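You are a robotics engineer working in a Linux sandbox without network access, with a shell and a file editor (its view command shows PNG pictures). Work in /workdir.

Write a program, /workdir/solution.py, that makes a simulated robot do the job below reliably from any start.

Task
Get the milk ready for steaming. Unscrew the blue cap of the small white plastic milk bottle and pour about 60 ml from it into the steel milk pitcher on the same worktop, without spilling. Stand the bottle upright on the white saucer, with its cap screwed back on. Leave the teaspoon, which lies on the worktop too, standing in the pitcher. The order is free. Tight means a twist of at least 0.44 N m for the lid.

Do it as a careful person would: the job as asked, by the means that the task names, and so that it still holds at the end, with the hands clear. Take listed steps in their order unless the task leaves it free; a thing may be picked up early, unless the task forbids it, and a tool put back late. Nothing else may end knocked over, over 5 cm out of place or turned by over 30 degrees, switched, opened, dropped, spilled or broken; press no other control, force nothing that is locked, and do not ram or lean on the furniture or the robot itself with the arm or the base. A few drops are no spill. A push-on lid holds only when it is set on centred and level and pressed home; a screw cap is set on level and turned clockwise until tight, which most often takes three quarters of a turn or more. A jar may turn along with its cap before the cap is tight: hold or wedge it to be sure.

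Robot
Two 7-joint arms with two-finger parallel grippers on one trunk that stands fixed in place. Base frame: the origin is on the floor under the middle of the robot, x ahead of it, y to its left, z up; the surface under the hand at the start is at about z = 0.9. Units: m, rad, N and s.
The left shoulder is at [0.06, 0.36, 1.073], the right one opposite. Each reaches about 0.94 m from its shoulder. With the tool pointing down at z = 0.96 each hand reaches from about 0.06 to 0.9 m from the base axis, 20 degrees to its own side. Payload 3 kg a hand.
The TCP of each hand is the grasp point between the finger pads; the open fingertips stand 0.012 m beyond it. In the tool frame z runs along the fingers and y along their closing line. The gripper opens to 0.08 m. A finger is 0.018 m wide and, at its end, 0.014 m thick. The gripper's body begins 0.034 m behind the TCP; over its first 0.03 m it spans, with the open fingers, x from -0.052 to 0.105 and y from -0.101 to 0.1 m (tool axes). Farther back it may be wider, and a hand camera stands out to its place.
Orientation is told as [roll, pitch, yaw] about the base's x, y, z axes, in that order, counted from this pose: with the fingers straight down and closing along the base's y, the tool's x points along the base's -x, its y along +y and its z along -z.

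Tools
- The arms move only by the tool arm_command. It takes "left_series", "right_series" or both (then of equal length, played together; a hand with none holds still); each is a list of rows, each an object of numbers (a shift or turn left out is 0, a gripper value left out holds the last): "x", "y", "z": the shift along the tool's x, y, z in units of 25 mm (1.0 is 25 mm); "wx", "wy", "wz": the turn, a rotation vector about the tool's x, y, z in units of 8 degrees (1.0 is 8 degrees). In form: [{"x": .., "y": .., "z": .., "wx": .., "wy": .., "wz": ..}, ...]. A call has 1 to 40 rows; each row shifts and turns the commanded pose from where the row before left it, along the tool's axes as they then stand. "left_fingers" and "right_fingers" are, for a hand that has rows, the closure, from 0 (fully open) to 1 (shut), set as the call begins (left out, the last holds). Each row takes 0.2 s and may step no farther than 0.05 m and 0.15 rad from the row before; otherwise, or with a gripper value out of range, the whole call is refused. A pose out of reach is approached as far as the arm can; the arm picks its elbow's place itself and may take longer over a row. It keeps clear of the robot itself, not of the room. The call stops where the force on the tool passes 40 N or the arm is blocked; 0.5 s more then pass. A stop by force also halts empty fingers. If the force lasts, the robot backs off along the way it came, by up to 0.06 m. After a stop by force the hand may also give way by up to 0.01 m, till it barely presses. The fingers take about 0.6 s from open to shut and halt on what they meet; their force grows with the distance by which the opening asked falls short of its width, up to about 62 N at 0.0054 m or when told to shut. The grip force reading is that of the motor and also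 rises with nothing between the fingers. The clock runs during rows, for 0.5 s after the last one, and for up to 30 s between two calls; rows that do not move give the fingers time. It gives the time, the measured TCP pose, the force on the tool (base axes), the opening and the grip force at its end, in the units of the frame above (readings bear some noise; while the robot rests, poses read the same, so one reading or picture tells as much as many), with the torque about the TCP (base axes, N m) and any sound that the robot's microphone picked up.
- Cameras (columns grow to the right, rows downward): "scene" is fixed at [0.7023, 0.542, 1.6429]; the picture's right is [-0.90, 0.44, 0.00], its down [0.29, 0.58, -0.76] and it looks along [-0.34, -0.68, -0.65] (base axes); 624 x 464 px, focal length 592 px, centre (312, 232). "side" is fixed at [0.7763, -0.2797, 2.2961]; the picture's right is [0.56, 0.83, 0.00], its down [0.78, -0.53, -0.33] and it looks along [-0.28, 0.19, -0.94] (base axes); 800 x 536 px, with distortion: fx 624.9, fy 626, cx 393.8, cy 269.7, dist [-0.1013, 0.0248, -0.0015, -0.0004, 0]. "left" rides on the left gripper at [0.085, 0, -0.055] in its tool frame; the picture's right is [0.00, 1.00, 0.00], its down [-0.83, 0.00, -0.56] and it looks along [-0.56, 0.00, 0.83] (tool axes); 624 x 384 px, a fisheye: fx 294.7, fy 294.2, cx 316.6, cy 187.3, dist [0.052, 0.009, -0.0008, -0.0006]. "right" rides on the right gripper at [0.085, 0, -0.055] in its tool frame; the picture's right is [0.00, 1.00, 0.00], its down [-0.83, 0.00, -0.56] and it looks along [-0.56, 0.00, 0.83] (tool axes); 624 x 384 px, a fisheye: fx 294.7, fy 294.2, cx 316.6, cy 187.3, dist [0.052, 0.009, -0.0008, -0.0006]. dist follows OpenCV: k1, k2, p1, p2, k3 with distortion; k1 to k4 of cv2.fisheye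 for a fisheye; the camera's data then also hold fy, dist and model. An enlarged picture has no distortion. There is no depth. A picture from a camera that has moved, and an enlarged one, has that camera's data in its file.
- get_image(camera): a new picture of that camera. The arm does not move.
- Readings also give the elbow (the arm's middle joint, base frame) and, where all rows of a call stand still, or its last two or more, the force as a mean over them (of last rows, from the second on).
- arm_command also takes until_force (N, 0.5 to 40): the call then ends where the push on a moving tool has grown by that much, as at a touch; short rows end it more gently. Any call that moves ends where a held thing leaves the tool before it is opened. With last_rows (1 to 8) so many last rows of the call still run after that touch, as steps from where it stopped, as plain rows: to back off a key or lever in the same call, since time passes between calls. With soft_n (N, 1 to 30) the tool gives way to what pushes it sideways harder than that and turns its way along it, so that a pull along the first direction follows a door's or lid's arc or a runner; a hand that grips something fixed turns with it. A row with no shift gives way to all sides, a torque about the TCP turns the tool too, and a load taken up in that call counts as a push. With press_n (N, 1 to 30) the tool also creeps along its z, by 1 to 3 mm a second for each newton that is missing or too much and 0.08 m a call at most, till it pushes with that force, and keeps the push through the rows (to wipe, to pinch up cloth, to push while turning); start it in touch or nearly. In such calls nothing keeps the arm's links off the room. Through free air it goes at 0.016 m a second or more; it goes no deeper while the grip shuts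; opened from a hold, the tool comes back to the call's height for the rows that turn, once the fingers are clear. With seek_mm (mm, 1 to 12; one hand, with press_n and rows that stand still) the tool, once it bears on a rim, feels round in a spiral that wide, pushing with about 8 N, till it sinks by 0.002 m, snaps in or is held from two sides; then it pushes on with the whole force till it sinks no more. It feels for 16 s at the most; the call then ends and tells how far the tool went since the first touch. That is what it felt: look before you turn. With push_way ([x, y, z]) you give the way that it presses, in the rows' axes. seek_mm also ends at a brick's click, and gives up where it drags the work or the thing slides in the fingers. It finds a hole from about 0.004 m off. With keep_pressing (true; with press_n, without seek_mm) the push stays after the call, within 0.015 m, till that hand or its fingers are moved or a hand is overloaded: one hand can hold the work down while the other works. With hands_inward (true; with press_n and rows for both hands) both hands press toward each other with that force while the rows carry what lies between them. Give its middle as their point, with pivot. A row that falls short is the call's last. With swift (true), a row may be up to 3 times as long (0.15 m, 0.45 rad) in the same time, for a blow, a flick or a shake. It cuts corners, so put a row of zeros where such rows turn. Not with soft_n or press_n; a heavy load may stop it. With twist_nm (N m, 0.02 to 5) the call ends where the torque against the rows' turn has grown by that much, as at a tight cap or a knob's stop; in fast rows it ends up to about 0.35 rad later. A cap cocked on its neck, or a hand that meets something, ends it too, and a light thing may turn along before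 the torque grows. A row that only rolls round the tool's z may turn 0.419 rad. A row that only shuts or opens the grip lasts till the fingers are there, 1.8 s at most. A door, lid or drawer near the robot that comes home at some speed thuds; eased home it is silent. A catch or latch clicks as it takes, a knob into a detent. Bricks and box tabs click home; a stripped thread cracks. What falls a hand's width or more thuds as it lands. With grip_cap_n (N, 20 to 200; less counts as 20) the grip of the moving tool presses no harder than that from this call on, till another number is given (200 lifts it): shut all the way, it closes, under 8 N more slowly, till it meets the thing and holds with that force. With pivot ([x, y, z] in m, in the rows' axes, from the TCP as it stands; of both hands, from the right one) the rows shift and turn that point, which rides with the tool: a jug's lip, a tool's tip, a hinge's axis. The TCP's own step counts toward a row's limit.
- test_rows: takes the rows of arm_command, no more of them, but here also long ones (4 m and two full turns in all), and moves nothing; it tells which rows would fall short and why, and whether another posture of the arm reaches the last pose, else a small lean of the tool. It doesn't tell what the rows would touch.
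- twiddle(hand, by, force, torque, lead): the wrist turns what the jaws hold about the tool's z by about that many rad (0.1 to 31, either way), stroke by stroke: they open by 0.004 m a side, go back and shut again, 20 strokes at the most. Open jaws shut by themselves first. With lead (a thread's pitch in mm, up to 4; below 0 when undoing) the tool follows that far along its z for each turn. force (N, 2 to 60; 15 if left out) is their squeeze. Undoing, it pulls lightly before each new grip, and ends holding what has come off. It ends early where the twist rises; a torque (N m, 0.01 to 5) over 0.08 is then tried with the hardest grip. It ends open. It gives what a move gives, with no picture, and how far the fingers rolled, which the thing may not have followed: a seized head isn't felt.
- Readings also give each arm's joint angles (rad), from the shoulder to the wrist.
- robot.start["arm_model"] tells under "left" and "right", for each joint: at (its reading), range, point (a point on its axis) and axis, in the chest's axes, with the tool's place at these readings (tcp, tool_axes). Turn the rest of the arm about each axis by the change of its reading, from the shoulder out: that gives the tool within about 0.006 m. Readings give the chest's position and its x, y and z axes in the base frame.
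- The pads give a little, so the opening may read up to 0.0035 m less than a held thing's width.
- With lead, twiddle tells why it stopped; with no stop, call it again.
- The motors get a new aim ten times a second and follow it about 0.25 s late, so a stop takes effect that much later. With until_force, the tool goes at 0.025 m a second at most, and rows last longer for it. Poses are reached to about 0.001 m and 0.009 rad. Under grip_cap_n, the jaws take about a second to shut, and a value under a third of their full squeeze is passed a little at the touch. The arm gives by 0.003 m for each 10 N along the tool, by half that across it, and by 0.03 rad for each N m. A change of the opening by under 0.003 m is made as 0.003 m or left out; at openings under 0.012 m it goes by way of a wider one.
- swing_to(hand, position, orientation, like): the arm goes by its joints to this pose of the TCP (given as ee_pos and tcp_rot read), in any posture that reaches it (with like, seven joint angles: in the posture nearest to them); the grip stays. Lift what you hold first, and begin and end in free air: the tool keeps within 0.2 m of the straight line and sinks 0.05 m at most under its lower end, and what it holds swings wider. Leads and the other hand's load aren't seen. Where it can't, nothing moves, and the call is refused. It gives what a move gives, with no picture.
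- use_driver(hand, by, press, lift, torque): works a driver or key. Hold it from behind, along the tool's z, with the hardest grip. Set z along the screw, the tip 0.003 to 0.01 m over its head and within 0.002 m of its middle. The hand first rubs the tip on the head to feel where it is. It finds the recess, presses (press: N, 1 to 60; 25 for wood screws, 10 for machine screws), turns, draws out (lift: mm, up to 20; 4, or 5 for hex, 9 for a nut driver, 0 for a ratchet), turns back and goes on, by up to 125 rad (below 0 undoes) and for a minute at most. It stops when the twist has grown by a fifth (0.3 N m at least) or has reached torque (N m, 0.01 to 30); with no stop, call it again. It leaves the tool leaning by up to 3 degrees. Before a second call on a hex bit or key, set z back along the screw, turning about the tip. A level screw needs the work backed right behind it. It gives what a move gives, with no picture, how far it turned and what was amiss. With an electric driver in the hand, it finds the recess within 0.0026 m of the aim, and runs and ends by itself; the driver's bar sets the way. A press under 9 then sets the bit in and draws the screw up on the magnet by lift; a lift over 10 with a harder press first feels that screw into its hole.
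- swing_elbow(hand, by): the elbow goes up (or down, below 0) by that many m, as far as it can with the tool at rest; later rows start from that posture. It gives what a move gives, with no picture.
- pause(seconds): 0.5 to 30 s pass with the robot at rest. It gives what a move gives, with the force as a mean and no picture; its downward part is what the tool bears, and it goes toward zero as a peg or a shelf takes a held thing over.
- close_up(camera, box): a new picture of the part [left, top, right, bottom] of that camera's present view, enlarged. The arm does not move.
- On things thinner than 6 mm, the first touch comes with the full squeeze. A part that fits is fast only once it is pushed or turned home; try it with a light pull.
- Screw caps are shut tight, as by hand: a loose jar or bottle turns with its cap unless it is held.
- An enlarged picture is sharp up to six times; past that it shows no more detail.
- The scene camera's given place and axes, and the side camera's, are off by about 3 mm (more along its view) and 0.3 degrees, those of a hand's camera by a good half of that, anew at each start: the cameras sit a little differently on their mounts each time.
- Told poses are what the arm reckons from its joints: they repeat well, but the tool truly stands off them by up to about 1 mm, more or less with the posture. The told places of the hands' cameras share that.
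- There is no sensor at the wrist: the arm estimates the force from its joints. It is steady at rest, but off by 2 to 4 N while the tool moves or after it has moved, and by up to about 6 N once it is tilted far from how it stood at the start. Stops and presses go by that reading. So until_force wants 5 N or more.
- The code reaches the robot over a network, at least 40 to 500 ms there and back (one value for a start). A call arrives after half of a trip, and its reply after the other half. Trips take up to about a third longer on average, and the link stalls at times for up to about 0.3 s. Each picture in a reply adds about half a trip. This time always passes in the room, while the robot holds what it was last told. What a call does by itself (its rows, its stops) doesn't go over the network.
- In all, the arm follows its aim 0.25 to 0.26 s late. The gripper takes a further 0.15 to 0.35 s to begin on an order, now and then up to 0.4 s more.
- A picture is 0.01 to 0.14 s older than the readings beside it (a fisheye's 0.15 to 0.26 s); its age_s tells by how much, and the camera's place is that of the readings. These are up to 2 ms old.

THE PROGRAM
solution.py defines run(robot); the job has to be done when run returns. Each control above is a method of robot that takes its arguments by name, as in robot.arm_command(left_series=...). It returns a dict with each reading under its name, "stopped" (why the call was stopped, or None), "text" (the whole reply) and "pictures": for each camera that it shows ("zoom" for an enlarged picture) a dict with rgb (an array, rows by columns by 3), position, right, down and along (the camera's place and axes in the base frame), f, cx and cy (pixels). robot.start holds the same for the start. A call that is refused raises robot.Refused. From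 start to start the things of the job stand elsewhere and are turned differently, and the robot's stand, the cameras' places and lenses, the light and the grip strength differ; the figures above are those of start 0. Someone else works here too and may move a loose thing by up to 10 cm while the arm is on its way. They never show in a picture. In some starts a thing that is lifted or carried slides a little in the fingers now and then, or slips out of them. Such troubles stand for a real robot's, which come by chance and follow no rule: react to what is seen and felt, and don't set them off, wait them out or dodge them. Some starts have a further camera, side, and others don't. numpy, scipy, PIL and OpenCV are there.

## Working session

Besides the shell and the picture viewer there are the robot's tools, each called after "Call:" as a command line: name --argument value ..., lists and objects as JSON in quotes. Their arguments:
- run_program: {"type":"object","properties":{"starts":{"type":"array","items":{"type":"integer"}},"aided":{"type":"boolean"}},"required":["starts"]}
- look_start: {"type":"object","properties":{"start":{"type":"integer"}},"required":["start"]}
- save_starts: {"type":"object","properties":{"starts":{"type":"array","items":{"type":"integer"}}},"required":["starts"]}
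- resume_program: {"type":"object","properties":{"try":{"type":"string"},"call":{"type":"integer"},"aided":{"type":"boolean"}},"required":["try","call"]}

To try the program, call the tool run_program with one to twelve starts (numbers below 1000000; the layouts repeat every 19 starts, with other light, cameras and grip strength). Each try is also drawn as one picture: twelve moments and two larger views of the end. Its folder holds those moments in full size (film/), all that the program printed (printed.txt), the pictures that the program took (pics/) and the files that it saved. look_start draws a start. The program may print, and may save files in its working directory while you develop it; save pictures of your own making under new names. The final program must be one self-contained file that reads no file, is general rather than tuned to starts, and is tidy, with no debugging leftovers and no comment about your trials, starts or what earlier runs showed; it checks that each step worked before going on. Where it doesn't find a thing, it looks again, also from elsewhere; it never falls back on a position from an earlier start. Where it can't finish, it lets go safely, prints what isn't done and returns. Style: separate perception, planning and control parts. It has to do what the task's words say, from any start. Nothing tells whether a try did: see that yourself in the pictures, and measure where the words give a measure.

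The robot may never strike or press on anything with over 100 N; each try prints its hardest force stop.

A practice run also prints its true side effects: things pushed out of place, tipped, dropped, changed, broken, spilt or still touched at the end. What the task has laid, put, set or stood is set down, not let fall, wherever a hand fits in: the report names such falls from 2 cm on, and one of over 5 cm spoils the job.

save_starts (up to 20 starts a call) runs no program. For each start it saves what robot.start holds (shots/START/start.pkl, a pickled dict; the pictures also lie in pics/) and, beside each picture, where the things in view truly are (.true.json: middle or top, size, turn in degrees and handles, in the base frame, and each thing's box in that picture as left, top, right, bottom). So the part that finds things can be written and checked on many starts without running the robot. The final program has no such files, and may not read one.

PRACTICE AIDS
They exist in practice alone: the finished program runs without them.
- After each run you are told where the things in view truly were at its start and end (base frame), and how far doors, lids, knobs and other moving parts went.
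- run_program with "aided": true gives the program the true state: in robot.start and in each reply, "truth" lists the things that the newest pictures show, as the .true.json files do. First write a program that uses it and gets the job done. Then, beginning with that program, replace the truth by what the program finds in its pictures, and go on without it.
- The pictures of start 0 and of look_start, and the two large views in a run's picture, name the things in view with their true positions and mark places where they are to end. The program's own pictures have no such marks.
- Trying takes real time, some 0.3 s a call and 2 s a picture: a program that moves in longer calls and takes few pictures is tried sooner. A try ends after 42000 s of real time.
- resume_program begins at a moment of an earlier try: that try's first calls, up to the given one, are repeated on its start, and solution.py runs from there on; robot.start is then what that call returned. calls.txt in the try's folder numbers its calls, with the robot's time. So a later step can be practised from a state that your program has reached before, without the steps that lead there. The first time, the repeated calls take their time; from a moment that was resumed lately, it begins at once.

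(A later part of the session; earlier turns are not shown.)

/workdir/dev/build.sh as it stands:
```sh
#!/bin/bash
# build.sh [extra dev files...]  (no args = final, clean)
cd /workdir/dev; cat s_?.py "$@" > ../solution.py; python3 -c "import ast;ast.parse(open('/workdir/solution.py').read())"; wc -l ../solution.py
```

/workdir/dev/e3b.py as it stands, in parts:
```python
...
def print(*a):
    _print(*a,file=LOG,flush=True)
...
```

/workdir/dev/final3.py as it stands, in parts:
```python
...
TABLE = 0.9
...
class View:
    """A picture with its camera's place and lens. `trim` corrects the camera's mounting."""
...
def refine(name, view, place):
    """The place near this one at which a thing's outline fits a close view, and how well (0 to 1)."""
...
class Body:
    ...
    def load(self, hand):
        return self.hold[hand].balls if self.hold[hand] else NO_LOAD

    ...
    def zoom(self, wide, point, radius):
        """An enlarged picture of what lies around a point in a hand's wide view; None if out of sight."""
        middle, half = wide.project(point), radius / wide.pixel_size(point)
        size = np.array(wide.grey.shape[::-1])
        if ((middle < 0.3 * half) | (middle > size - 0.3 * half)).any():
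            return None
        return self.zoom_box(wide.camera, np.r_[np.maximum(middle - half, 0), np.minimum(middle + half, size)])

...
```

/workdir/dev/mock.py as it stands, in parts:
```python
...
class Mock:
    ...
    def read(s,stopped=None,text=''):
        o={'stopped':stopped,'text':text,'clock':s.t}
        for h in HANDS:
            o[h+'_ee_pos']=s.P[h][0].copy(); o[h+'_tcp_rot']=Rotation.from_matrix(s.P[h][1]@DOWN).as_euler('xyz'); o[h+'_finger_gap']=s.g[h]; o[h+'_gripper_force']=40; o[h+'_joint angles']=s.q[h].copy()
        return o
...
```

View /workdir/dev/out/c.png

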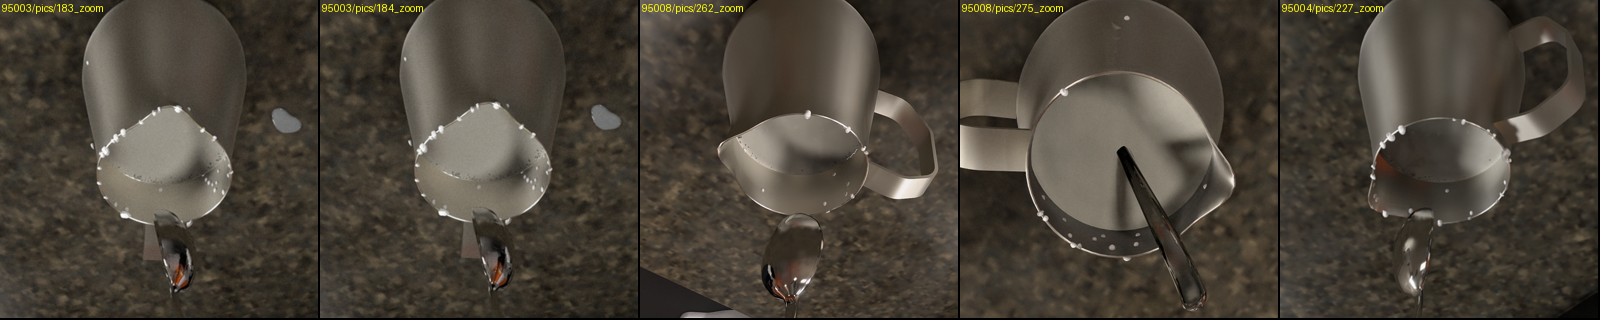

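```bash
cd /workdir/dev; cat > wet.py <<'E'
import glob,json,os,sys
for f in 'abc': exec(open(f'/workdir/dev/s_{f}.py').read())
from PIL import Image
from multiprocessing import Pool
def view(f):
    p=json.load(open(f[:-3]+'json')); p['rgb']=np.array(Image.open(f).convert('RGB')); return View(p,'left',np.zeros(6))
def fit(f):
    v=view(f); h,w=v.grey.shape; best=[]
    ray=v.axes@[(w/2-v.picture['cx'])/v.picture['f'],(h/2-v.picture['cy'])/v.picture['f'],1]
    p=v.position+ray*(TABLE+.097-v.position[2])/ray[2]
    best+=[refine('pitcher',v,np.r_[p[:2],TABLE,a]) for a in (0,2.1,-2.1)]
    return refine('pitcher',v,max(best,key=lambda r:r[1])[0])[1]
def one(d):
    z=sorted(glob.glob(d+'/pics/*zoom.png')); return fit(z[-1]),fit(z[-3])
for pre in sys.argv[1:]:
    ds=sorted(glob.glob(f'/workdir/runs/{pre}_start*'))
    with Pool(4) as P: R=np.array(P.map(one,ds))
    n=sum(open(d+'/printed.txt').read().count('pitcher is not where') for d in ds)
    print(pre,'alarms',n,'last',np.sort(R[:,0]).round(2),'lookout',np.sort(R[:,1]).round(2))
E
python3 wet.py 026 027 028 033 034 035; grep -l "pitcher is not where" ../runs/0[23]*/printed.txt
```

```text
026 alarms 0 last [0.51 0.53 0.58 0.6  0.61 0.62 0.62 0.65 0.67 0.68 0.69 0.73] lookout [0.45 0.47 0.49 0.49 0.51 0.51 0.52 0.53 0.55 0.55 0.61 0.7 ]
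027 alarms 0 last [0.51 0.52 0.6  0.61 0.62 0.62 0.65 0.66 0.66 0.68 0.68 0.73] lookout [0.46 0.5  0.51 0.52 0.58 0.59 0.6  0.6  0.64 0.66 0.66 0.7 ]
../runs/023_start31009/printed.txt
../runs/034_start76010/printed.txt
../runs/035_start95003/printed.txt
"""
Traceback (most recent call last):
  File "/workdir/dev/wet.py", line 14, in one
    z=sorted(glob.glob(d+'/pics/*zoom.png')); return fit(z[-1]),fit(z[-3])
                                                         ~^^^^
IndexError: list index out of range
"""

The above exception was the direct cause of the following exception:

Traceback (most recent call last):
  File "/workdir/dev/wet.py", line 17, in <module>
    with Pool(4) as P: R=np.array(P.map(one,ds))
                                  ~~~~~^^^^^^^^
IndexError: list index out of range
```

```bash
cd /workdir/dev; python3 wet.py 033 034 035
```

```text
033 alarms 0 last [0.52 0.52 0.61 0.61 0.61 0.62 0.65 0.66 0.66 0.67 0.68 0.74] lookout [0.43 0.51 0.52 0.52 0.53 0.55 0.58 0.6  0.61 0.61 0.66 0.67]
034 alarms 1 last [0.46 0.56 0.56 0.62 0.63 0.63] lookout [0.11 0.5  0.51 0.52 0.53 0.57]
035 alarms 1 last [0.48 0.5  0.58 0.58 0.59 0.59 0.6  0.61 0.62 0.65 0.67 0.68] lookout [0.37 0.43 0.43 0.47 0.48 0.49 0.5  0.55 0.57 0.61 0.61 0.62]
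```

```bash
cd /workdir/dev; cp bak11/s_d.py s_d.py; ./build.sh; diff final2.py ../solution.py; python3 names.py; python3 -m py_compile ../solution.py && echo ok; rm -rf ../__pycache__; mkdir -p bak13; cp s_?.py bak13/; cp ../solution.py final4.py; md5sum final4.py; python3 -c "print(114000%19)"; ls ../runs | grep -c 1140
```

```text
1878 ../solution.py
1297a1298,1302
>     def clear_view(self, hand):
>         """Opens an empty hand whose fingers would hide from its camera what lies before them."""
>         if not self.body.hold[hand] and self.body.gap(hand) < 0.06:
>             self.body.fingers(hand, 0.07)
> 
1417a1423
>             self.clear_view(hand)
undefined set()
unused ['run', '__init__', '__init__', '__init__', '__init__', '__init__', '__init__', '__init__', '__init__', '__init__', '__init__'] []
self? {'__dict__'}
long []
ok
4be08970b6d99f4f79a4565145d10f1b  final4.py
0
0
```

Call:
run_program --starts '[95007,114000,114002,114006,114007,114008,114009,114012,114013,114015,114016,114018]'

```text
start 95007: the program ran to its end; ended at 585 s after 286 calls; force stops 0; side effects: none; picture: runs/036_start95007/film.png
truly, at the start (base frame, m): milk bottle middle [0.46, -0.177, 0.976], turned -138.0 degrees; milk pitcher middle [0.581, 0.135, 0.948], turned 29.0 degrees; saucer middle [0.77, -0.132, 0.909], turned -69.0 degrees; teaspoon middle [0.892, 0.211, 0.907], turned 70.0 degrees; lid middle [0.46, -0.177, 1.048], turned -138.0 degrees; steam wand middle [0.571, 0.425, 1.104], turned to 42.0 degrees (shut 0.0, open 65.0); chocolate syrup lid middle [0.388, -0.434, 1.104], turned to 163.0 degrees (shut 0.0, open 165.0); stemmed glass middle [0.455, -0.365, 0.981], turned 90.0 degrees; power button middle [0.595, 0.505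, 1.164], slid to -0.0 (shut 0.0, open 0.002); syrup cap middle [0.453, -0.569, 1.202], turned 130.0 degrees; espresso button middle [0.621, 0.517, 1.164], slid to -0.0 (shut 0.0, open 0.002); shot glass middle [0.611, -0.409, 0.934], turned 20.0 degrees; steam dial middle [0.637, 0.515, 1.123], turned to 0.0 degrees (shut 0.0, open -60.0); long coffee button middle [0.646, 0.529, 1.164], slid to -0.0 (shut 0.0, open 0.002); chocolate syrup bottle middle [0.407, -0.473, 1.003], turned 116.0 degrees; rinse button middle [0.672, 0.54, 1.164], slid to -0.0 (shut 0.0, open 0.002)
truly, at the end (base frame, m): milk bottle middle [0.77, -0.132, 0.987], turned 174.0 degrees; milk pitcher middle [0.581, 0.135, 0.948], turned 29.0 degrees; saucer middle [0.77, -0.132, 0.909], turned -69.0 degrees; teaspoon middle [0.6, 0.134, 0.967], turned 119.0 degrees; syrup cap middle [0.453, -0.569, 1.202], turned 130.0 degrees; chocolate syrup lid middle [0.388, -0.434, 1.104], turned to 163.0 degrees (shut 0.0, open 165.0); power button middle [0.595, 0.505, 1.164], slid to -0.0 (shut 0.0, open 0.002); hopper lid middle [0.56, 0.706, 1.222], turned 25.0 degrees; espresso button middle [0.621, 0.517, 1.164], slid to -0.0 (shut 0.0, open 0.002); steam wand middle [0.571, 0.425, 1.104], turned to 42.0 degrees (shut 0.0, open 65.0); long coffee button middle [0.646, 0.529, 1.164], slid to -0.0 (shut 0.0, open 0.002); syrup bottle middle [0.453, -0.569, 1.054], turned 130.0 degrees; steam dial middle [0.637, 0.515, 1.123], turned to 0.0 degrees (shut 0.0, open -60.0); rinse button middle [0.672, 0.54, 1.164], slid to -0.0 (shut 0.0, open 0.002); chocolate syrup bottle middle [0.407, -0.473, 1.003], turned 116.0 degrees; coffee bean bag middle [0.577, -0.665, 1.002]
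truly, parts that move: steam wand turns from 0 (shut) to 65 (open) degrees: 42 at the start, 42 to 42 on the way, 42 at the end; chocolate syrup lid turns from 0 (shut) to 165 (open) degrees: 163 at the start, 163 to 163 on the way, 163 at the end; power button slides from 0 (shut) to 2 (open) mm: -0 at the start, -0 to -0 on the way, -0 at the end; espresso button slides from 0 (shut) to 2 (open) mm: -0 at the start, -0 to -0 on the way, -0 at the end; steam dial turns from 0 (shut) to -60 (open) degrees: 0 at the start, 0 to 0 on the way, 0 at the end; long coffee button slides from 0 (shut) to 2 (open) mm: -0 at the start, -0 to -0 on the way, -0 at the end; rinse button slides from 0 (shut) to 2 (open) mm: -0 at the start, -0 to -0 on the way, -0 at the end
Trouble: the right hand did not get where it was sent (stopped in row 39 (right hand): the held thing left the tool; the commanded pose is now the measured one)

start 114000: the program ran to its end; ended at 500 s after 280 calls; force stops 7, the hardest at 64 N; side effects: none; picture: runs/036_start114000/film.png
truly, at the start (base frame, m): milk bottle middle [0.46, -0.156, 0.976], turned -157.0 degrees; milk pitcher middle [0.346, -0.009, 0.948], turned -156.0 degrees; saucer middle [0.659, -0.163, 0.909], turned 23.0 degrees; teaspoon middle [0.736, -0.018, 0.907], turned -20.0 degrees; steam wand middle [0.471, 0.325, 1.104], turned to 42.0 degrees (shut 0.0, open 65.0); lid middle [0.46, -0.156, 1.048], turned -158.0 degrees; power button middle [0.495, 0.405, 1.164], slid to -0.0 (shut 0.0, open 0.002); chocolate syrup lid middle [0.288, -0.534, 1.104], turned to 163.0 degrees (shut 0.0, open 165.0); espresso button middle [0.521, 0.417, 1.164], slid to -0.0 (shut 0.0, open 0.002); long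 coffee button middle [0.546, 0.429, 1.164], slid to -0.0 (shut 0.0, open 0.002); steam dial middle [0.537, 0.415, 1.123], turned to 0.0 degrees (shut 0.0, open -60.0); stemmed glass middle [0.355, -0.465, 0.981], turned 90.0 degrees; rinse button middle [0.572, 0.44, 1.164], slid to -0.0 (shut 0.0, open 0.002); shot glass middle [0.511, -0.509, 0.934], turned 20.0 degrees
truly, at the end (base frame, m): milk bottle middle [0.659, -0.163, 0.987], turned 149.0 degrees; milk pitcher middle [0.346, -0.009, 0.948], turned -156.0 degrees; saucer middle [0.659, -0.163, 0.909], turned 23.0 degrees; teaspoon middle [0.327, -0.004, 0.968], turned -68.0 degrees; syrup cap middle [0.353, -0.669, 1.202], turned 130.0 degrees; hopper lid middle [0.46, 0.606, 1.222], turned 25.0 degrees; power button middle [0.495, 0.405, 1.164], slid to -0.0 (shut 0.0, open 0.002); espresso button middle [0.521, 0.417, 1.164], slid to -0.0 (shut 0.0, open 0.002); long coffee button middle [0.546, 0.429, 1.164], slid to -0.0 (shut 0.0, open 0.002); chocolate syrup lid middle [0.288, -0.534, 1.104], turned to 163.0 degrees (shut 0.0, open 165.0); rinse button middle [0.572, 0.44, 1.164], slid to -0.0 (shut 0.0, open 0.002); steam dial middle [0.537, 0.415, 1.123], turned to 0.0 degrees (shut 0.0, open -60.0); steam wand middle [0.471, 0.325, 1.104], turned to 42.0 degrees (shut 0.0, open 65.0); coffee machine middle [0.478, 0.543, 1.063], turned 25.0 degrees; syrup bottle middle [0.353, -0.669, 1.054], turned 130.0 degrees; chocolate syrup bottle middle [0.307, -0.573, 1.003], turned 116.0 degrees
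truly, parts that move: steam wand turns from 0 (shut) to 65 (open) degrees: 42 at the start, 42 to 42 on the way, 42 at the end; power button slides from 0 (shut) to 2 (open) mm: -0 at the start, -0 to -0 on the way, -0 at the end; chocolate syrup lid turns from 0 (shut) to 165 (open) degrees: 163 at the start, 163 to 163 on the way, 163 at the end; espresso button slides from 0 (shut) to 2 (open) mm: -0 at the start, -0 to -0 on the way, -0 at the end; long coffee button slides from 0 (shut) to 2 (open) mm: -0 at the start, -0 to -0 on the way, -0 at the end; steam dial turns from 0 (shut) to -60 (open) degrees: 0 at the start, 0 to 0 on the way, 0 at the end; rinse button slides from 0 (shut) to 2 (open) mm: -0 at the start, -0 to -0 on the way, -0 at the end; top island drawer slides from 0 (shut) to 420 (open) mm: 0 at the start, 0 to 0 on the way, 0 at the end
Trouble: the left hand did not get where it was sent (stopped in row 5 (left hand): the held thing left the tool; the commanded pose is now the measured one)
Trouble: the right hand did not get where it was sent (stopped in row 5 (right hand): the force on the tool passed its limit at 55 N (the readings are from after the stop); the commanded pose is now the measured one)
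Trouble: no clear way was found
Trouble: the right hand did not get where it was sent (stopped in row 4 (right hand): the force on the tool passed its limit at 48 N (the readings are from after the stop); the commanded pose is now the measured one)
Trouble: the right hand did not get where it was sent (stopped in row 4 (right hand): the force on the tool passed its limit at 64 N (the readings are from after the stop); the commanded pose is now the measured one)
Trouble: no clear way was found

start 114002: the program ran to its end; ended at 368 s after 197 calls; force stops 0; side effects: none; picture: runs/036_start114002/film.png
truly, at the start (base frame, m): milk bottle middle [0.404, -0.239, 0.976], turned 164.0 degrees; milk pitcher middle [0.447, 0.122, 0.948], turned -36.0 degrees; saucer middle [0.719, -0.112, 0.909], turned 5.0 degrees; teaspoon middle [0.568, 0.13, 0.907], turned -85.0 degrees; steam wand middle [0.521, 0.375, 1.104], turned to 42.0 degrees (shut 0.0, open 65.0); power button middle [0.545, 0.455, 1.164], slid to -0.0 (shut 0.0, open 0.002); lid middle [0.404, -0.239, 1.048], turned 164.0 degrees; espresso button middle [0.571, 0.467, 1.164], slid to -0.0 (shut 0.0, open 0.002); long coffee button middle [0.596, 0.479, 1.164], slid to -0.0 (shut 0.0, open 0.002); chocolate syrup lid middle [0.338, -0.484, 1.104], turned to 163.0 degrees (shut 0.0, open 165.0); steam dial middle [0.587, 0.465, 1.123], turned to 0.0 degrees (shut 0.0, open -60.0); rinse button middle [0.621, 0.491, 1.164], slid to -0.0 (shut 0.0, open 0.002); syrup cap middle [0.403, -0.619, 1.202], turned 130.0 degrees; stemmed glass middle [0.405, -0.415, 0.981], turned 90.0 degrees; drip grid middle [0.606, 0.423, 0.932], turned 25.0 degrees; chocolate syrup bottle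 middle [0.357, -0.523, 1.003], turned 116.0 degrees
truly, at the end (base frame, m): milk bottle middle [0.719, -0.112, 0.987], turned 118.0 degrees; milk pitcher middle [0.447, 0.122, 0.948], turned -36.0 degrees; saucer middle [0.719, -0.112, 0.909], turned 5.0 degrees; teaspoon middle [0.451, 0.104, 0.968], turned 47.0 degrees; syrup cap middle [0.403, -0.619, 1.202], turned 130.0 degrees; hopper lid middle [0.51, 0.656, 1.222], turned 25.0 degrees; chocolate syrup lid middle [0.338, -0.484, 1.104], turned to 163.0 degrees (shut 0.0, open 165.0); power button middle [0.545, 0.455, 1.164], slid to -0.0 (shut 0.0, open 0.002); espresso button middle [0.571, 0.467, 1.164], slid to -0.0 (shut 0.0, open 0.002); long coffee button middle [0.596, 0.479, 1.164], slid to -0.0 (shut 0.0, open 0.002); steam wand middle [0.521, 0.375, 1.104], turned to 42.0 degrees (shut 0.0, open 65.0); steam dial middle [0.587, 0.465, 1.123], turned to 0.0 degrees (shut 0.0, open -60.0); syrup bottle middle [0.403, -0.619, 1.054], turned 130.0 degrees; coffee machine middle [0.528, 0.593, 1.063], turned 25.0 degrees; chocolate syrup bottle middle [0.357, -0.523, 1.003], turned 116.0 degrees; stemmed glass middle [0.405, -0.415, 0.981], turned 90.0 degrees
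truly, parts that move: steam wand turns from 0 (shut) to 65 (open) degrees: 42 at the start, 42 to 42 on the way, 42 at the end; power button slides from 0 (shut) to 2 (open) mm: -0 at the start, -0 to -0 on the way, -0 at the end; espresso button slides from 0 (shut) to 2 (open) mm: -0 at the start, -0 to -0 on the way, -0 at the end; long coffee button slides from 0 (shut) to 2 (open) mm: -0 at the start, -0 to -0 on the way, -0 at the end; chocolate syrup lid turns from 0 (shut) to 165 (open) degrees: 163 at the start, 163 to 163 on the way, 163 at the end; steam dial turns from 0 (shut) to -60 (open) degrees: 0 at the start, 0 to 0 on the way, 0 at the end; rinse button slides from 0 (shut) to 2 (open) mm: -0 at the start, -0 to -0 on the way, -0 at the end

start 114006: the program ran to its end; ended at 413 s after 216 calls; force stops 0; side effects: none; picture: runs/036_start114006/film.png
truly, at the start (base frame, m): milk bottle middle [0.394, -0.188, 0.976], turned -82.0 degrees; milk pitcher middle [0.634, 0.166, 0.948], turned 93.0 degrees; saucer middle [0.622, -0.284, 0.909], turned -42.0 degrees; teaspoon middle [0.472, 0.037, 0.907], turned -4.0 degrees; lid middle [0.394, -0.188, 1.048], turned -82.0 degrees; steam wand middle [0.471, 0.375, 1.104], turned to 42.0 degrees (shut 0.0, open 65.0); power button middle [0.495, 0.455, 1.164], slid to -0.0 (shut 0.0, open 0.002); espresso button middle [0.521, 0.467, 1.164], slid to -0.0 (shut 0.0, open 0.002); steam dial middle [0.537, 0.465, 1.123], turned to 0.0 degrees (shut 0.0, open -60.0); long coffee button middle [0.546, 0.479, 1.164], slid to -0.0 (shut 0.0, open 0.002); chocolate syrup lid middle [0.288, -0.484, 1.104], turned to 163.0 degrees (shut 0.0, open 165.0); rinse button middle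 [0.571, 0.491, 1.164], slid to -0.0 (shut 0.0, open 0.002); stemmed glass middle [0.355, -0.415, 0.981], turned 90.0 degrees; syrup cap middle [0.353, -0.619, 1.202], turned 130.0 degrees; shot glass middle [0.511, -0.459, 0.934], turned 20.0 degrees
truly, at the end (base frame, m): milk bottle middle [0.622, -0.284, 0.987], turned -137.0 degrees; milk pitcher middle [0.634, 0.166, 0.948], turned 93.0 degrees; saucer middle [0.622, -0.284, 0.909], turned -42.0 degrees; teaspoon middle [0.644, 0.184, 0.968], turned -174.0 degrees; syrup cap middle [0.353, -0.619, 1.202], turned 130.0 degrees; hopper lid middle [0.46, 0.656, 1.222], turned 25.0 degrees; power button middle [0.495, 0.455, 1.164], slid to -0.0 (shut 0.0, open 0.002); espresso button middle [0.521, 0.467, 1.164], slid to -0.0 (shut 0.0, open 0.002); long coffee button middle [0.546, 0.479, 1.164], slid to -0.0 (shut 0.0, open 0.002); rinse button middle [0.571, 0.491, 1.164], slid to -0.0 (shut 0.0, open 0.002); chocolate syrup lid middle [0.288, -0.484, 1.104], turned to 163.0 degrees (shut 0.0, open 165.0); steam dial middle [0.537, 0.465, 1.123], turned to 0.0 degrees (shut 0.0, open -60.0); steam wand middle [0.471, 0.375, 1.104], turned to 42.0 degrees (shut 0.0, open 65.0); syrup bottle middle [0.353, -0.619, 1.054], turned 130.0 degrees; coffee machine middle [0.478, 0.593, 1.063], turned 25.0 degrees; chocolate syrup bottle middle [0.307, -0.523, 1.003], turned 116.0 degrees
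truly, parts that move: steam wand turns from 0 (shut) to 65 (open) degrees: 42 at the start, 42 to 42 on the way, 42 at the end; power button slides from 0 (shut) to 2 (open) mm: -0 at the start, -0 to -0 on the way, -0 at the end; espresso button slides from 0 (shut) to 2 (open) mm: -0 at the start, -0 to -0 on the way, -0 at the end; steam dial turns from 0 (shut) to -60 (open) degrees: 0 at the start, 0 to 0 on the way, 0 at the end; long coffee button slides from 0 (shut) to 2 (open) mm: -0 at the start, -0 to -0 on the way, -0 at the end; chocolate syrup lid turns from 0 (shut) to 165 (open) degrees: 163 at the start, 163 to 163 on the way, 163 at the end; rinse button slides from 0 (shut) to 2 (open) mm: -0 at the start, -0 to -0 on the way, -0 at the end
Trouble: the right hand did not get where it was sent (stopped in row 5 (right hand): the held thing left the tool; the commanded pose is now the measured one)

start 114007: the program ran to its end; ended at 404 s after 215 calls; force stops 0; side effects: none; picture: runs/036_start114007/film.png
truly, at the start (base frame, m): milk bottle middle [0.46, -0.177, 0.976], turned -138.0 degrees; milk pitcher middle [0.581, 0.135, 0.948], turned 29.0 degrees; saucer middle [0.77, -0.132, 0.909], turned -69.0 degrees; teaspoon middle [0.892, 0.211, 0.907], turned 70.0 degrees; lid middle [0.46, -0.177, 1.048], turned -138.0 degrees; chocolate syrup lid middle [0.388, -0.434, 1.104], turned to 163.0 degrees (shut 0.0, open 165.0); steam wand middle [0.571, 0.425, 1.104], turned to 42.0 degrees (shut 0.0, open 65.0); stemmed glass middle [0.455, -0.365, 0.981], turned 90.0 degrees; power button middle [0.595, 0.505, 1.164], slid to -0.0 (shut 0.0, open 0.002); syrup cap middle [0.453, -0.569, 1.202], turned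 130.0 degrees; espresso button middle [0.621, 0.517, 1.164], slid to -0.0 (shut 0.0, open 0.002); steam dial middle [0.637, 0.515, 1.123], turned to 0.0 degrees (shut 0.0, open -60.0); long coffee button middle [0.646, 0.529, 1.164], slid to -0.0 (shut 0.0, open 0.002)
truly, at the end (base frame, m): milk bottle middle [0.77, -0.132, 0.987], turned -180.0 degrees; milk pitcher middle [0.581, 0.135, 0.948], turned 29.0 degrees; saucer middle [0.77, -0.132, 0.909], turned -69.0 degrees; teaspoon middle [0.601, 0.136, 0.967], turned 117.0 degrees; syrup cap middle [0.453, -0.569, 1.202], turned 130.0 degrees; chocolate syrup lid middle [0.388, -0.434, 1.104], turned to 163.0 degrees (shut 0.0, open 165.0); power button middle [0.595, 0.505, 1.164], slid to -0.0 (shut 0.0, open 0.002); hopper lid middle [0.56, 0.706, 1.222], turned 25.0 degrees; espresso button middle [0.621, 0.517, 1.164], slid to -0.0 (shut 0.0, open 0.002); steam wand middle [0.571, 0.425, 1.104], turned to 42.0 degrees (shut 0.0, open 65.0); long coffee button middle [0.646, 0.529, 1.164], slid to -0.0 (shut 0.0, open 0.002); syrup bottle middle [0.453, -0.569, 1.054], turned 130.0 degrees; steam dial middle [0.637, 0.515, 1.123], turned to 0.0 degrees (shut 0.0, open -60.0); rinse button middle [0.672, 0.54, 1.164], slid to -0.0 (shut 0.0, open 0.002); chocolate syrup bottle middle [0.407, -0.473, 1.003], turned 116.0 degrees; coffee bean bag middle [0.577, -0.665, 1.002]
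truly, parts that move: chocolate syrup lid turns from 0 (shut) to 165 (open) degrees: 163 at the start, 163 to 163 on the way, 163 at the end; steam wand turns from 0 (shut) to 65 (open) degrees: 42 at the start, 42 to 42 on the way, 42 at the end; power button slides from 0 (shut) to 2 (open) mm: -0 at the start, -0 to -0 on the way, -0 at the end; espresso button slides from 0 (shut) to 2 (open) mm: -0 at the start, -0 to -0 on the way, -0 at the end; steam dial turns from 0 (shut) to -60 (open) degrees: 0 at the start, 0 to 0 on the way, 0 at the end; long coffee button slides from 0 (shut) to 2 (open) mm: -0 at the start, -0 to -0 on the way, -0 at the end; rinse button slides from 0 (shut) to 2 (open) mm: -0 at the start, -0 to -0 on the way, -0 at the end

start 114008: the program ran to its end; ended at 461 s after 235 calls; force stops 0; side effects: none; picture: runs/036_start114008/film.png
truly, at the start (base frame, m): milk bottle middle [0.403, -0.24, 0.976], turned -176.0 degrees; milk pitcher middle [0.543, -0.085, 0.948], turned 113.0 degrees; saucer middle [0.714, -0.177, 0.909], turned 90.0 degrees; teaspoon middle [0.863, 0.18, 0.907], turned -118.0 degrees; chocolate syrup lid middle [0.338, -0.484, 1.104], turned to 163.0 degrees (shut 0.0, open 165.0); syrup cap middle [0.403, -0.619, 1.202], turned 130.0 degrees; lid middle [0.403, -0.24, 1.048], turned -176.0 degrees; steam wand middle [0.521, 0.375, 1.104], turned to 42.0 degrees (shut 0.0, open 65.0); stemmed glass middle [0.405, -0.415, 0.981], turned 90.0 degrees; power button middle [0.545, 0.455, 1.164], slid to -0.0 (shut 0.0, open 0.002); espresso button middle [0.571, 0.467, 1.164], slid to -0.0 (shut 0.0, open 0.002); chocolate syrup bottle middle [0.357, -0.523, 1.003], turned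 116.0 degrees; steam dial middle [0.587, 0.465, 1.123], turned to 0.0 degrees (shut 0.0, open -60.0); long coffee button middle [0.596, 0.479, 1.164], slid to -0.0 (shut 0.0, open 0.002); rinse button middle [0.621, 0.491, 1.164], slid to -0.0 (shut 0.0, open 0.002); syrup bottle middle [0.403, -0.619, 1.054], turned 130.0 degrees
truly, at the end (base frame, m): milk bottle middle [0.714, -0.176, 0.987], turned 150.0 degrees; milk pitcher middle [0.543, -0.085, 0.948], turned 113.0 degrees; saucer middle [0.714, -0.176, 0.909], turned 90.0 degrees; teaspoon middle [0.541, -0.062, 0.967], turned -135.0 degrees; syrup cap middle [0.403, -0.619, 1.202], turned 130.0 degrees; hopper lid middle [0.51, 0.656, 1.222], turned 25.0 degrees; chocolate syrup lid middle [0.338, -0.484, 1.104], turned to 163.0 degrees (shut 0.0, open 165.0); power button middle [0.545, 0.455, 1.164], slid to -0.0 (shut 0.0, open 0.002); espresso button middle [0.571, 0.467, 1.164], slid to -0.0 (shut 0.0, open 0.002); long coffee button middle [0.596, 0.479, 1.164], slid to -0.0 (shut 0.0, open 0.002); rinse button middle [0.621, 0.491, 1.164], slid to -0.0 (shut 0.0, open 0.002); steam wand middle [0.521, 0.375, 1.104], turned to 42.0 degrees (shut 0.0, open 65.0); steam dial middle [0.587, 0.465, 1.123], turned to 0.0 degrees (shut 0.0, open -60.0); syrup bottle middle [0.403, -0.619, 1.054], turned 130.0 degrees; coffee machine middle [0.528, 0.593, 1.063], turned 25.0 degrees; chocolate syrup bottle middle [0.357, -0.523, 1.003], turned 116.0 degrees
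truly, parts that move: chocolate syrup lid turns from 0 (shut) to 165 (open) degrees: 163 at the start, 163 to 163 on the way, 163 at the end; steam wand turns from 0 (shut) to 65 (open) degrees: 42 at the start, 42 to 42 on the way, 42 at the end; power button slides from 0 (shut) to 2 (open) mm: -0 at the start, -0 to -0 on the way, -0 at the end; espresso button slides from 0 (shut) to 2 (open) mm: -0 at the start, -0 to -0 on the way, -0 at the end; steam dial turns from 0 (shut) to -60 (open) degrees: 0 at the start, 0 to 0 on the way, 0 at the end; long coffee button slides from 0 (shut) to 2 (open) mm: -0 at the start, -0 to -0 on the way, -0 at the end; rinse button slides from 0 (shut) to 2 (open) mm: -0 at the start, -0 to -0 on the way, -0 at the end

start 114009: the program ran to its end; ended at 385 s after 197 calls; force stops 0; side effects: none; picture: runs/036_start114009/film.png
truly, at the start (base frame, m): milk bottle middle [0.466, -0.132, 0.976], turned -86.0 degrees; milk pitcher middle [0.532, 0.04, 0.948], turned 150.0 degrees; saucer middle [0.735, -0.116, 0.909], turned 135.0 degrees; teaspoon middle [0.699, 0.195, 0.907], turned -150.0 degrees; lid middle [0.466, -0.132, 1.048], turned -86.0 degrees; chocolate syrup lid middle [0.338, -0.434, 1.104], turned to 163.0 degrees (shut 0.0, open 165.0); stemmed glass middle [0.405, -0.365, 0.981], turned 90.0 degrees; syrup cap middle [0.403, -0.569, 1.202], turned 130.0 degrees; steam wand middle [0.521, 0.425, 1.104], turned to 42.0 degrees (shut 0.0, open 65.0); shot glass middle [0.561, -0.409, 0.934], turned 20.0 degrees; power button middle [0.545, 0.505, 1.164], slid to -0.0 (shut 0.0, open 0.002); chocolate syrup bottle middle [0.357, -0.473, 1.003], turned 116.0 degrees;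 shot glass middle [0.513, -0.48, 0.934], turned 130.0 degrees; espresso button middle [0.571, 0.517, 1.164], slid to -0.0 (shut 0.0, open 0.002)
truly, at the end (base frame, m): milk bottle middle [0.735, -0.116, 0.987], turned -131.0 degrees; milk pitcher middle [0.532, 0.044, 0.948], turned 150.0 degrees; saucer middle [0.735, -0.116, 0.909], turned 135.0 degrees; teaspoon middle [0.52, 0.047, 0.965], turned 101.0 degrees; syrup cap middle [0.403, -0.569, 1.202], turned 130.0 degrees; power button middle [0.545, 0.505, 1.164], slid to -0.0 (shut 0.0, open 0.002); chocolate syrup lid middle [0.338, -0.434, 1.104], turned to 163.0 degrees (shut 0.0, open 165.0); espresso button middle [0.571, 0.517, 1.164], slid to -0.0 (shut 0.0, open 0.002); hopper lid middle [0.51, 0.706, 1.222], turned 25.0 degrees; long coffee button middle [0.596, 0.529, 1.164], slid to -0.0 (shut 0.0, open 0.002); steam wand middle [0.521, 0.425, 1.104], turned to 42.0 degrees (shut 0.0, open 65.0); rinse button middle [0.622, 0.54, 1.164], slid to -0.0 (shut 0.0, open 0.002); steam dial middle [0.587, 0.515, 1.123], turned to 0.0 degrees (shut 0.0, open -60.0); syrup bottle middle [0.403, -0.569, 1.054], turned 130.0 degrees; chocolate syrup bottle middle [0.357, -0.473, 1.003], turned 116.0 degrees; coffee bean bag middle [0.527, -0.665, 1.002]
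truly, parts that move: chocolate syrup lid turns from 0 (shut) to 165 (open) degrees: 163 at the start, 163 to 163 on the way, 163 at the end; steam wand turns from 0 (shut) to 65 (open) degrees: 42 at the start, 42 to 42 on the way, 42 at the end; power button slides from 0 (shut) to 2 (open) mm: -0 at the start, -0 to -0 on the way, -0 at the end; espresso button slides from 0 (shut) to 2 (open) mm: -0 at the start, -0 to -0 on the way, -0 at the end; steam dial turns from 0 (shut) to -60 (open) degrees: 0 at the start, 0 to 0 on the way, 0 at the end; long coffee button slides from 0 (shut) to 2 (open) mm: -0 at the start, -0 to -0 on the way, -0 at the end; rinse button slides from 0 (shut) to 2 (open) mm: -0 at the start, -0 to -0 on the way, -0 at the end

start 114012: the program ran to its end; ended at 383 s after 195 calls; force stops 0; side effects: none; picture: runs/036_start114012/film.png
truly, at the start (base frame, m): milk bottle middle [0.507, -0.151, 0.976], turned -96.0 degrees; milk pitcher middle [0.622, -0.026, 0.948], turned -3.0 degrees; saucer middle [0.648, -0.237, 0.909], turned -66.0 degrees; teaspoon middle [0.632, 0.158, 0.907], turned 131.0 degrees; steam wand middle [0.521, 0.325, 1.104], turned to 42.0 degrees (shut 0.0, open 65.0); lid middle [0.507, -0.151, 1.048], turned -96.0 degrees; power button middle [0.545, 0.405, 1.164], slid to -0.0 (shut 0.0, open 0.002); espresso button middle [0.571, 0.417, 1.164], slid to -0.0 (shut 0.0, open 0.002); long coffee button middle [0.596, 0.429, 1.164], slid to -0.0 (shut 0.0, open 0.002); steam dial middle [0.587, 0.415, 1.123], turned to 0.0 degrees (shut 0.0, open -60.0); rinse button middle [0.621, 0.441, 1.164], slid to -0.0 (shut 0.0, open 0.002); chocolate syrup lid middle [0.338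, -0.534, 1.104], turned to 163.0 degrees (shut 0.0, open 165.0); stemmed glass middle [0.405, -0.465, 0.981], turned 90.0 degrees; drip grid middle [0.606, 0.373, 0.932], turned 25.0 degrees; syrup cap middle [0.403, -0.669, 1.202], turned 130.0 degrees
truly, at the end (base frame, m): milk bottle middle [0.648, -0.237, 0.987], turned -165.0 degrees; milk pitcher middle [0.622, -0.026, 0.948], turned -3.0 degrees; saucer middle [0.648, -0.237, 0.909], turned -66.0 degrees; teaspoon middle [0.642, -0.017, 0.967], turned -109.0 degrees; syrup cap middle [0.403, -0.669, 1.202], turned 130.0 degrees; hopper lid middle [0.51, 0.606, 1.222], turned 25.0 degrees; chocolate syrup lid middle [0.338, -0.534, 1.104], turned to 163.0 degrees (shut 0.0, open 165.0); power button middle [0.545, 0.405, 1.164], slid to -0.0 (shut 0.0, open 0.002); espresso button middle [0.571, 0.417, 1.164], slid to -0.0 (shut 0.0, open 0.002); long coffee button middle [0.596, 0.429, 1.164], slid to -0.0 (shut 0.0, open 0.002); rinse button middle [0.621, 0.441, 1.164], slid to -0.0 (shut 0.0, open 0.002); steam dial middle [0.587, 0.415, 1.123], turned to 0.0 degrees (shut 0.0, open -60.0); steam wand middle [0.521, 0.325, 1.104], turned to 42.0 degrees (shut 0.0, open 65.0); coffee machine middle [0.528, 0.543, 1.063], turned 25.0 degrees; syrup bottle middle [0.403, -0.669, 1.054], turned 130.0 degrees; chocolate syrup bottle middle [0.357, -0.573, 1.003], turned 116.0 degrees
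truly, parts that move: steam wand turns from 0 (shut) to 65 (open) degrees: 42 at the start, 42 to 42 on the way, 42 at the end; power button slides from 0 (shut) to 2 (open) mm: -0 at the start, -0 to -0 on the way, -0 at the end; espresso button slides from 0 (shut) to 2 (open) mm: -0 at the start, -0 to -0 on the way, -0 at the end; long coffee button slides from 0 (shut) to 2 (open) mm: -0 at the start, -0 to -0 on the way, -0 at the end; steam dial turns from 0 (shut) to -60 (open) degrees: 0 at the start, 0 to 0 on the way, 0 at the end; rinse button slides from 0 (shut) to 2 (open) mm: -0 at the start, -0 to -0 on the way, -0 at the end; chocolate syrup lid turns from 0 (shut) to 165 (open) degrees: 163 at the start, 163 to 163 on the way, 163 at the end

start 114013: the program ran to its end; ended at 484 s after 215 calls; force stops 0; side effects: none; picture: runs/036_start114013/film.png
truly, at the start (base frame, m): milk bottle middle [0.396, -0.109, 0.976], turned -170.0 degrees; milk pitcher middle [0.526, 0.115, 0.948], turned -123.0 degrees; saucer middle [0.59, -0.063, 0.909], turned 86.0 degrees; teaspoon middle [0.677, 0.125, 0.907], turned 44.0 degrees; steam wand middle [0.471, 0.375, 1.104], turned to 42.0 degrees (shut 0.0, open 65.0); lid middle [0.396, -0.109, 1.048], turned -170.0 degrees; power button middle [0.495, 0.455, 1.164], slid to -0.0 (shut 0.0, open 0.002); espresso button middle [0.521, 0.467, 1.164], slid to -0.0 (shut 0.0, open 0.002); long coffee button middle [0.546, 0.479, 1.164], slid to -0.0 (shut 0.0, open 0.002); rinse button middle [0.571, 0.491, 1.164], slid to -0.0 (shut 0.0, open 0.002); steam dial middle [0.537, 0.465, 1.123], turned to 0.0 degrees (shut 0.0, open -60.0); chocolate syrup lid middle [0.288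, -0.484, 1.104], turned to 163.0 degrees (shut 0.0, open 165.0); stemmed glass middle [0.355, -0.415, 0.981], turned 90.0 degrees; syrup cap middle [0.353, -0.619, 1.202], turned 130.0 degrees; shot glass middle [0.511, -0.459, 0.934], turned 20.0 degrees
truly, at the end (base frame, m): milk bottle middle [0.59, -0.062, 0.987], turned 158.0 degrees; milk pitcher middle [0.527, 0.114, 0.948], turned -121.0 degrees; saucer middle [0.59, -0.063, 0.909], turned 86.0 degrees; teaspoon middle [0.504, 0.098, 0.97], turned 9.0 degrees; syrup cap middle [0.353, -0.619, 1.202], turned 130.0 degrees; hopper lid middle [0.46, 0.656, 1.222], turned 25.0 degrees; power button middle [0.495, 0.455, 1.164], slid to -0.0 (shut 0.0, open 0.002); espresso button middle [0.521, 0.467, 1.164], slid to -0.0 (shut 0.0, open 0.002); long coffee button middle [0.546, 0.479, 1.164], slid to -0.0 (shut 0.0, open 0.002); chocolate syrup lid middle [0.288, -0.484, 1.104], turned to 163.0 degrees (shut 0.0, open 165.0); rinse button middle [0.571, 0.491, 1.164], slid to -0.0 (shut 0.0, open 0.002); steam dial middle [0.537, 0.465, 1.123], turned to 0.0 degrees (shut 0.0, open -60.0); steam wand middle [0.471, 0.375, 1.104], turned to 42.0 degrees (shut 0.0, open 65.0); syrup bottle middle [0.353, -0.619, 1.054], turned 130.0 degrees; coffee machine middle [0.478, 0.593, 1.063], turned 25.0 degrees; chocolate syrup bottle middle [0.307, -0.523, 1.003], turned 116.0 degrees
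truly, parts that move: steam wand turns from 0 (shut) to 65 (open) degrees: 42 at the start, 42 to 42 on the way, 42 at the end; power button slides from 0 (shut) to 2 (open) mm: -0 at the start, -0 to -0 on the way, -0 at the end; espresso button slides from 0 (shut) to 2 (open) mm: -0 at the start, -0 to -0 on the way, -0 at the end; long coffee button slides from 0 (shut) to 2 (open) mm: -0 at the start, -0 to -0 on the way, -0 at the end; rinse button slides from 0 (shut) to 2 (open) mm: -0 at the start, -0 to -0 on the way, -0 at the end; steam dial turns from 0 (shut) to -60 (open) degrees: 0 at the start, 0 to 0 on the way, 0 at the end; chocolate syrup lid turns from 0 (shut) to 165 (open) degrees: 163 at the start, 163 to 163 on the way, 163 at the end
Trouble: the pitcher is not where it was

start 114015: the program ran to its end; ended at 449 s after 236 calls; force stops 0; side effects: none; picture: runs/036_start114015/film.png
truly, at the start (base frame, m): milk bottle middle [0.613, -0.058, 0.976], turned -8.0 degrees; milk pitcher middle [0.516, 0.104, 0.948], turned 52.0 degrees; saucer middle [0.74, -0.07, 0.909], turned -103.0 degrees; teaspoon middle [0.78, 0.141, 0.907], turned 167.0 degrees; lid middle [0.613, -0.058, 1.048], turned -8.0 degrees; steam wand middle [0.571, 0.375, 1.104], turned to 42.0 degrees (shut 0.0, open 65.0); power button middle [0.595, 0.456, 1.164], slid to -0.0 (shut 0.0, open 0.002); espresso button middle [0.621, 0.467, 1.164], slid to -0.0 (shut 0.0, open 0.002); long coffee button middle [0.646, 0.479, 1.164], slid to -0.0 (shut 0.0, open 0.002); steam dial middle [0.637, 0.465, 1.123], turned to 0.0 degrees (shut 0.0, open -60.0); rinse button middle [0.671, 0.491, 1.164], slid to -0.0 (shut 0.0, open 0.002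); stemmed glass middle [0.455, -0.415, 0.981], turned 90.0 degrees; chocolate syrup lid middle [0.388, -0.484, 1.104], turned to 163.0 degrees (shut 0.0, open 165.0)
truly, at the end (base frame, m): milk bottle middle [0.74, -0.07, 0.987], turned -81.0 degrees; milk pitcher middle [0.516, 0.104, 0.948], turned 52.0 degrees; saucer middle [0.74, -0.07, 0.909], turned -103.0 degrees; teaspoon middle [0.537, 0.118, 0.968], turned -154.0 degrees; syrup cap middle [0.453, -0.619, 1.202], turned 130.0 degrees; chocolate syrup lid middle [0.388, -0.484, 1.104], turned to 163.0 degrees (shut 0.0, open 165.0); hopper lid middle [0.56, 0.656, 1.222], turned 25.0 degrees; power button middle [0.595, 0.456, 1.164], slid to -0.0 (shut 0.0, open 0.002); espresso button middle [0.621, 0.467, 1.164], slid to -0.0 (shut 0.0, open 0.002); long coffee button middle [0.646, 0.479, 1.164], slid to -0.0 (shut 0.0, open 0.002); syrup bottle middle [0.453, -0.619, 1.054], turned 130.0 degrees; steam wand middle [0.571, 0.375, 1.104], turned to 42.0 degrees (shut 0.0, open 65.0); rinse button middle [0.671, 0.491, 1.164], slid to -0.0 (shut 0.0, open 0.002); steam dial middle [0.637, 0.465, 1.123], turned to 0.0 degrees (shut 0.0, open -60.0); chocolate syrup bottle middle [0.407, -0.523, 1.003], turned 116.0 degrees; coffee machine middle [0.578, 0.593, 1.063], turned 25.0 degrees
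truly, parts that move: steam wand turns from 0 (shut) to 65 (open) degrees: 42 at the start, 42 to 42 on the way, 42 at the end; power button slides from 0 (shut) to 2 (open) mm: -0 at the start, -0 to -0 on the way, -0 at the end; espresso button slides from 0 (shut) to 2 (open) mm: -0 at the start, -0 to -0 on the way, -0 at the end; long coffee button slides from 0 (shut) to 2 (open) mm: -0 at the start, -0 to -0 on the way, -0 at the end; steam dial turns from 0 (shut) to -60 (open) degrees: 0 at the start, 0 to 0 on the way, 0 at the end; rinse button slides from 0 (shut) to 2 (open) mm: -0 at the start, -0 to -0 on the way, -0 at the end; chocolate syrup lid turns from 0 (shut) to 165 (open) degrees: 163 at the start, 163 to 163 on the way, 163 at the end

start 114016: the program ran to its end; ended at 419 s after 215 calls; force stops 0; side effects: none; picture: runs/036_start114016/film.png
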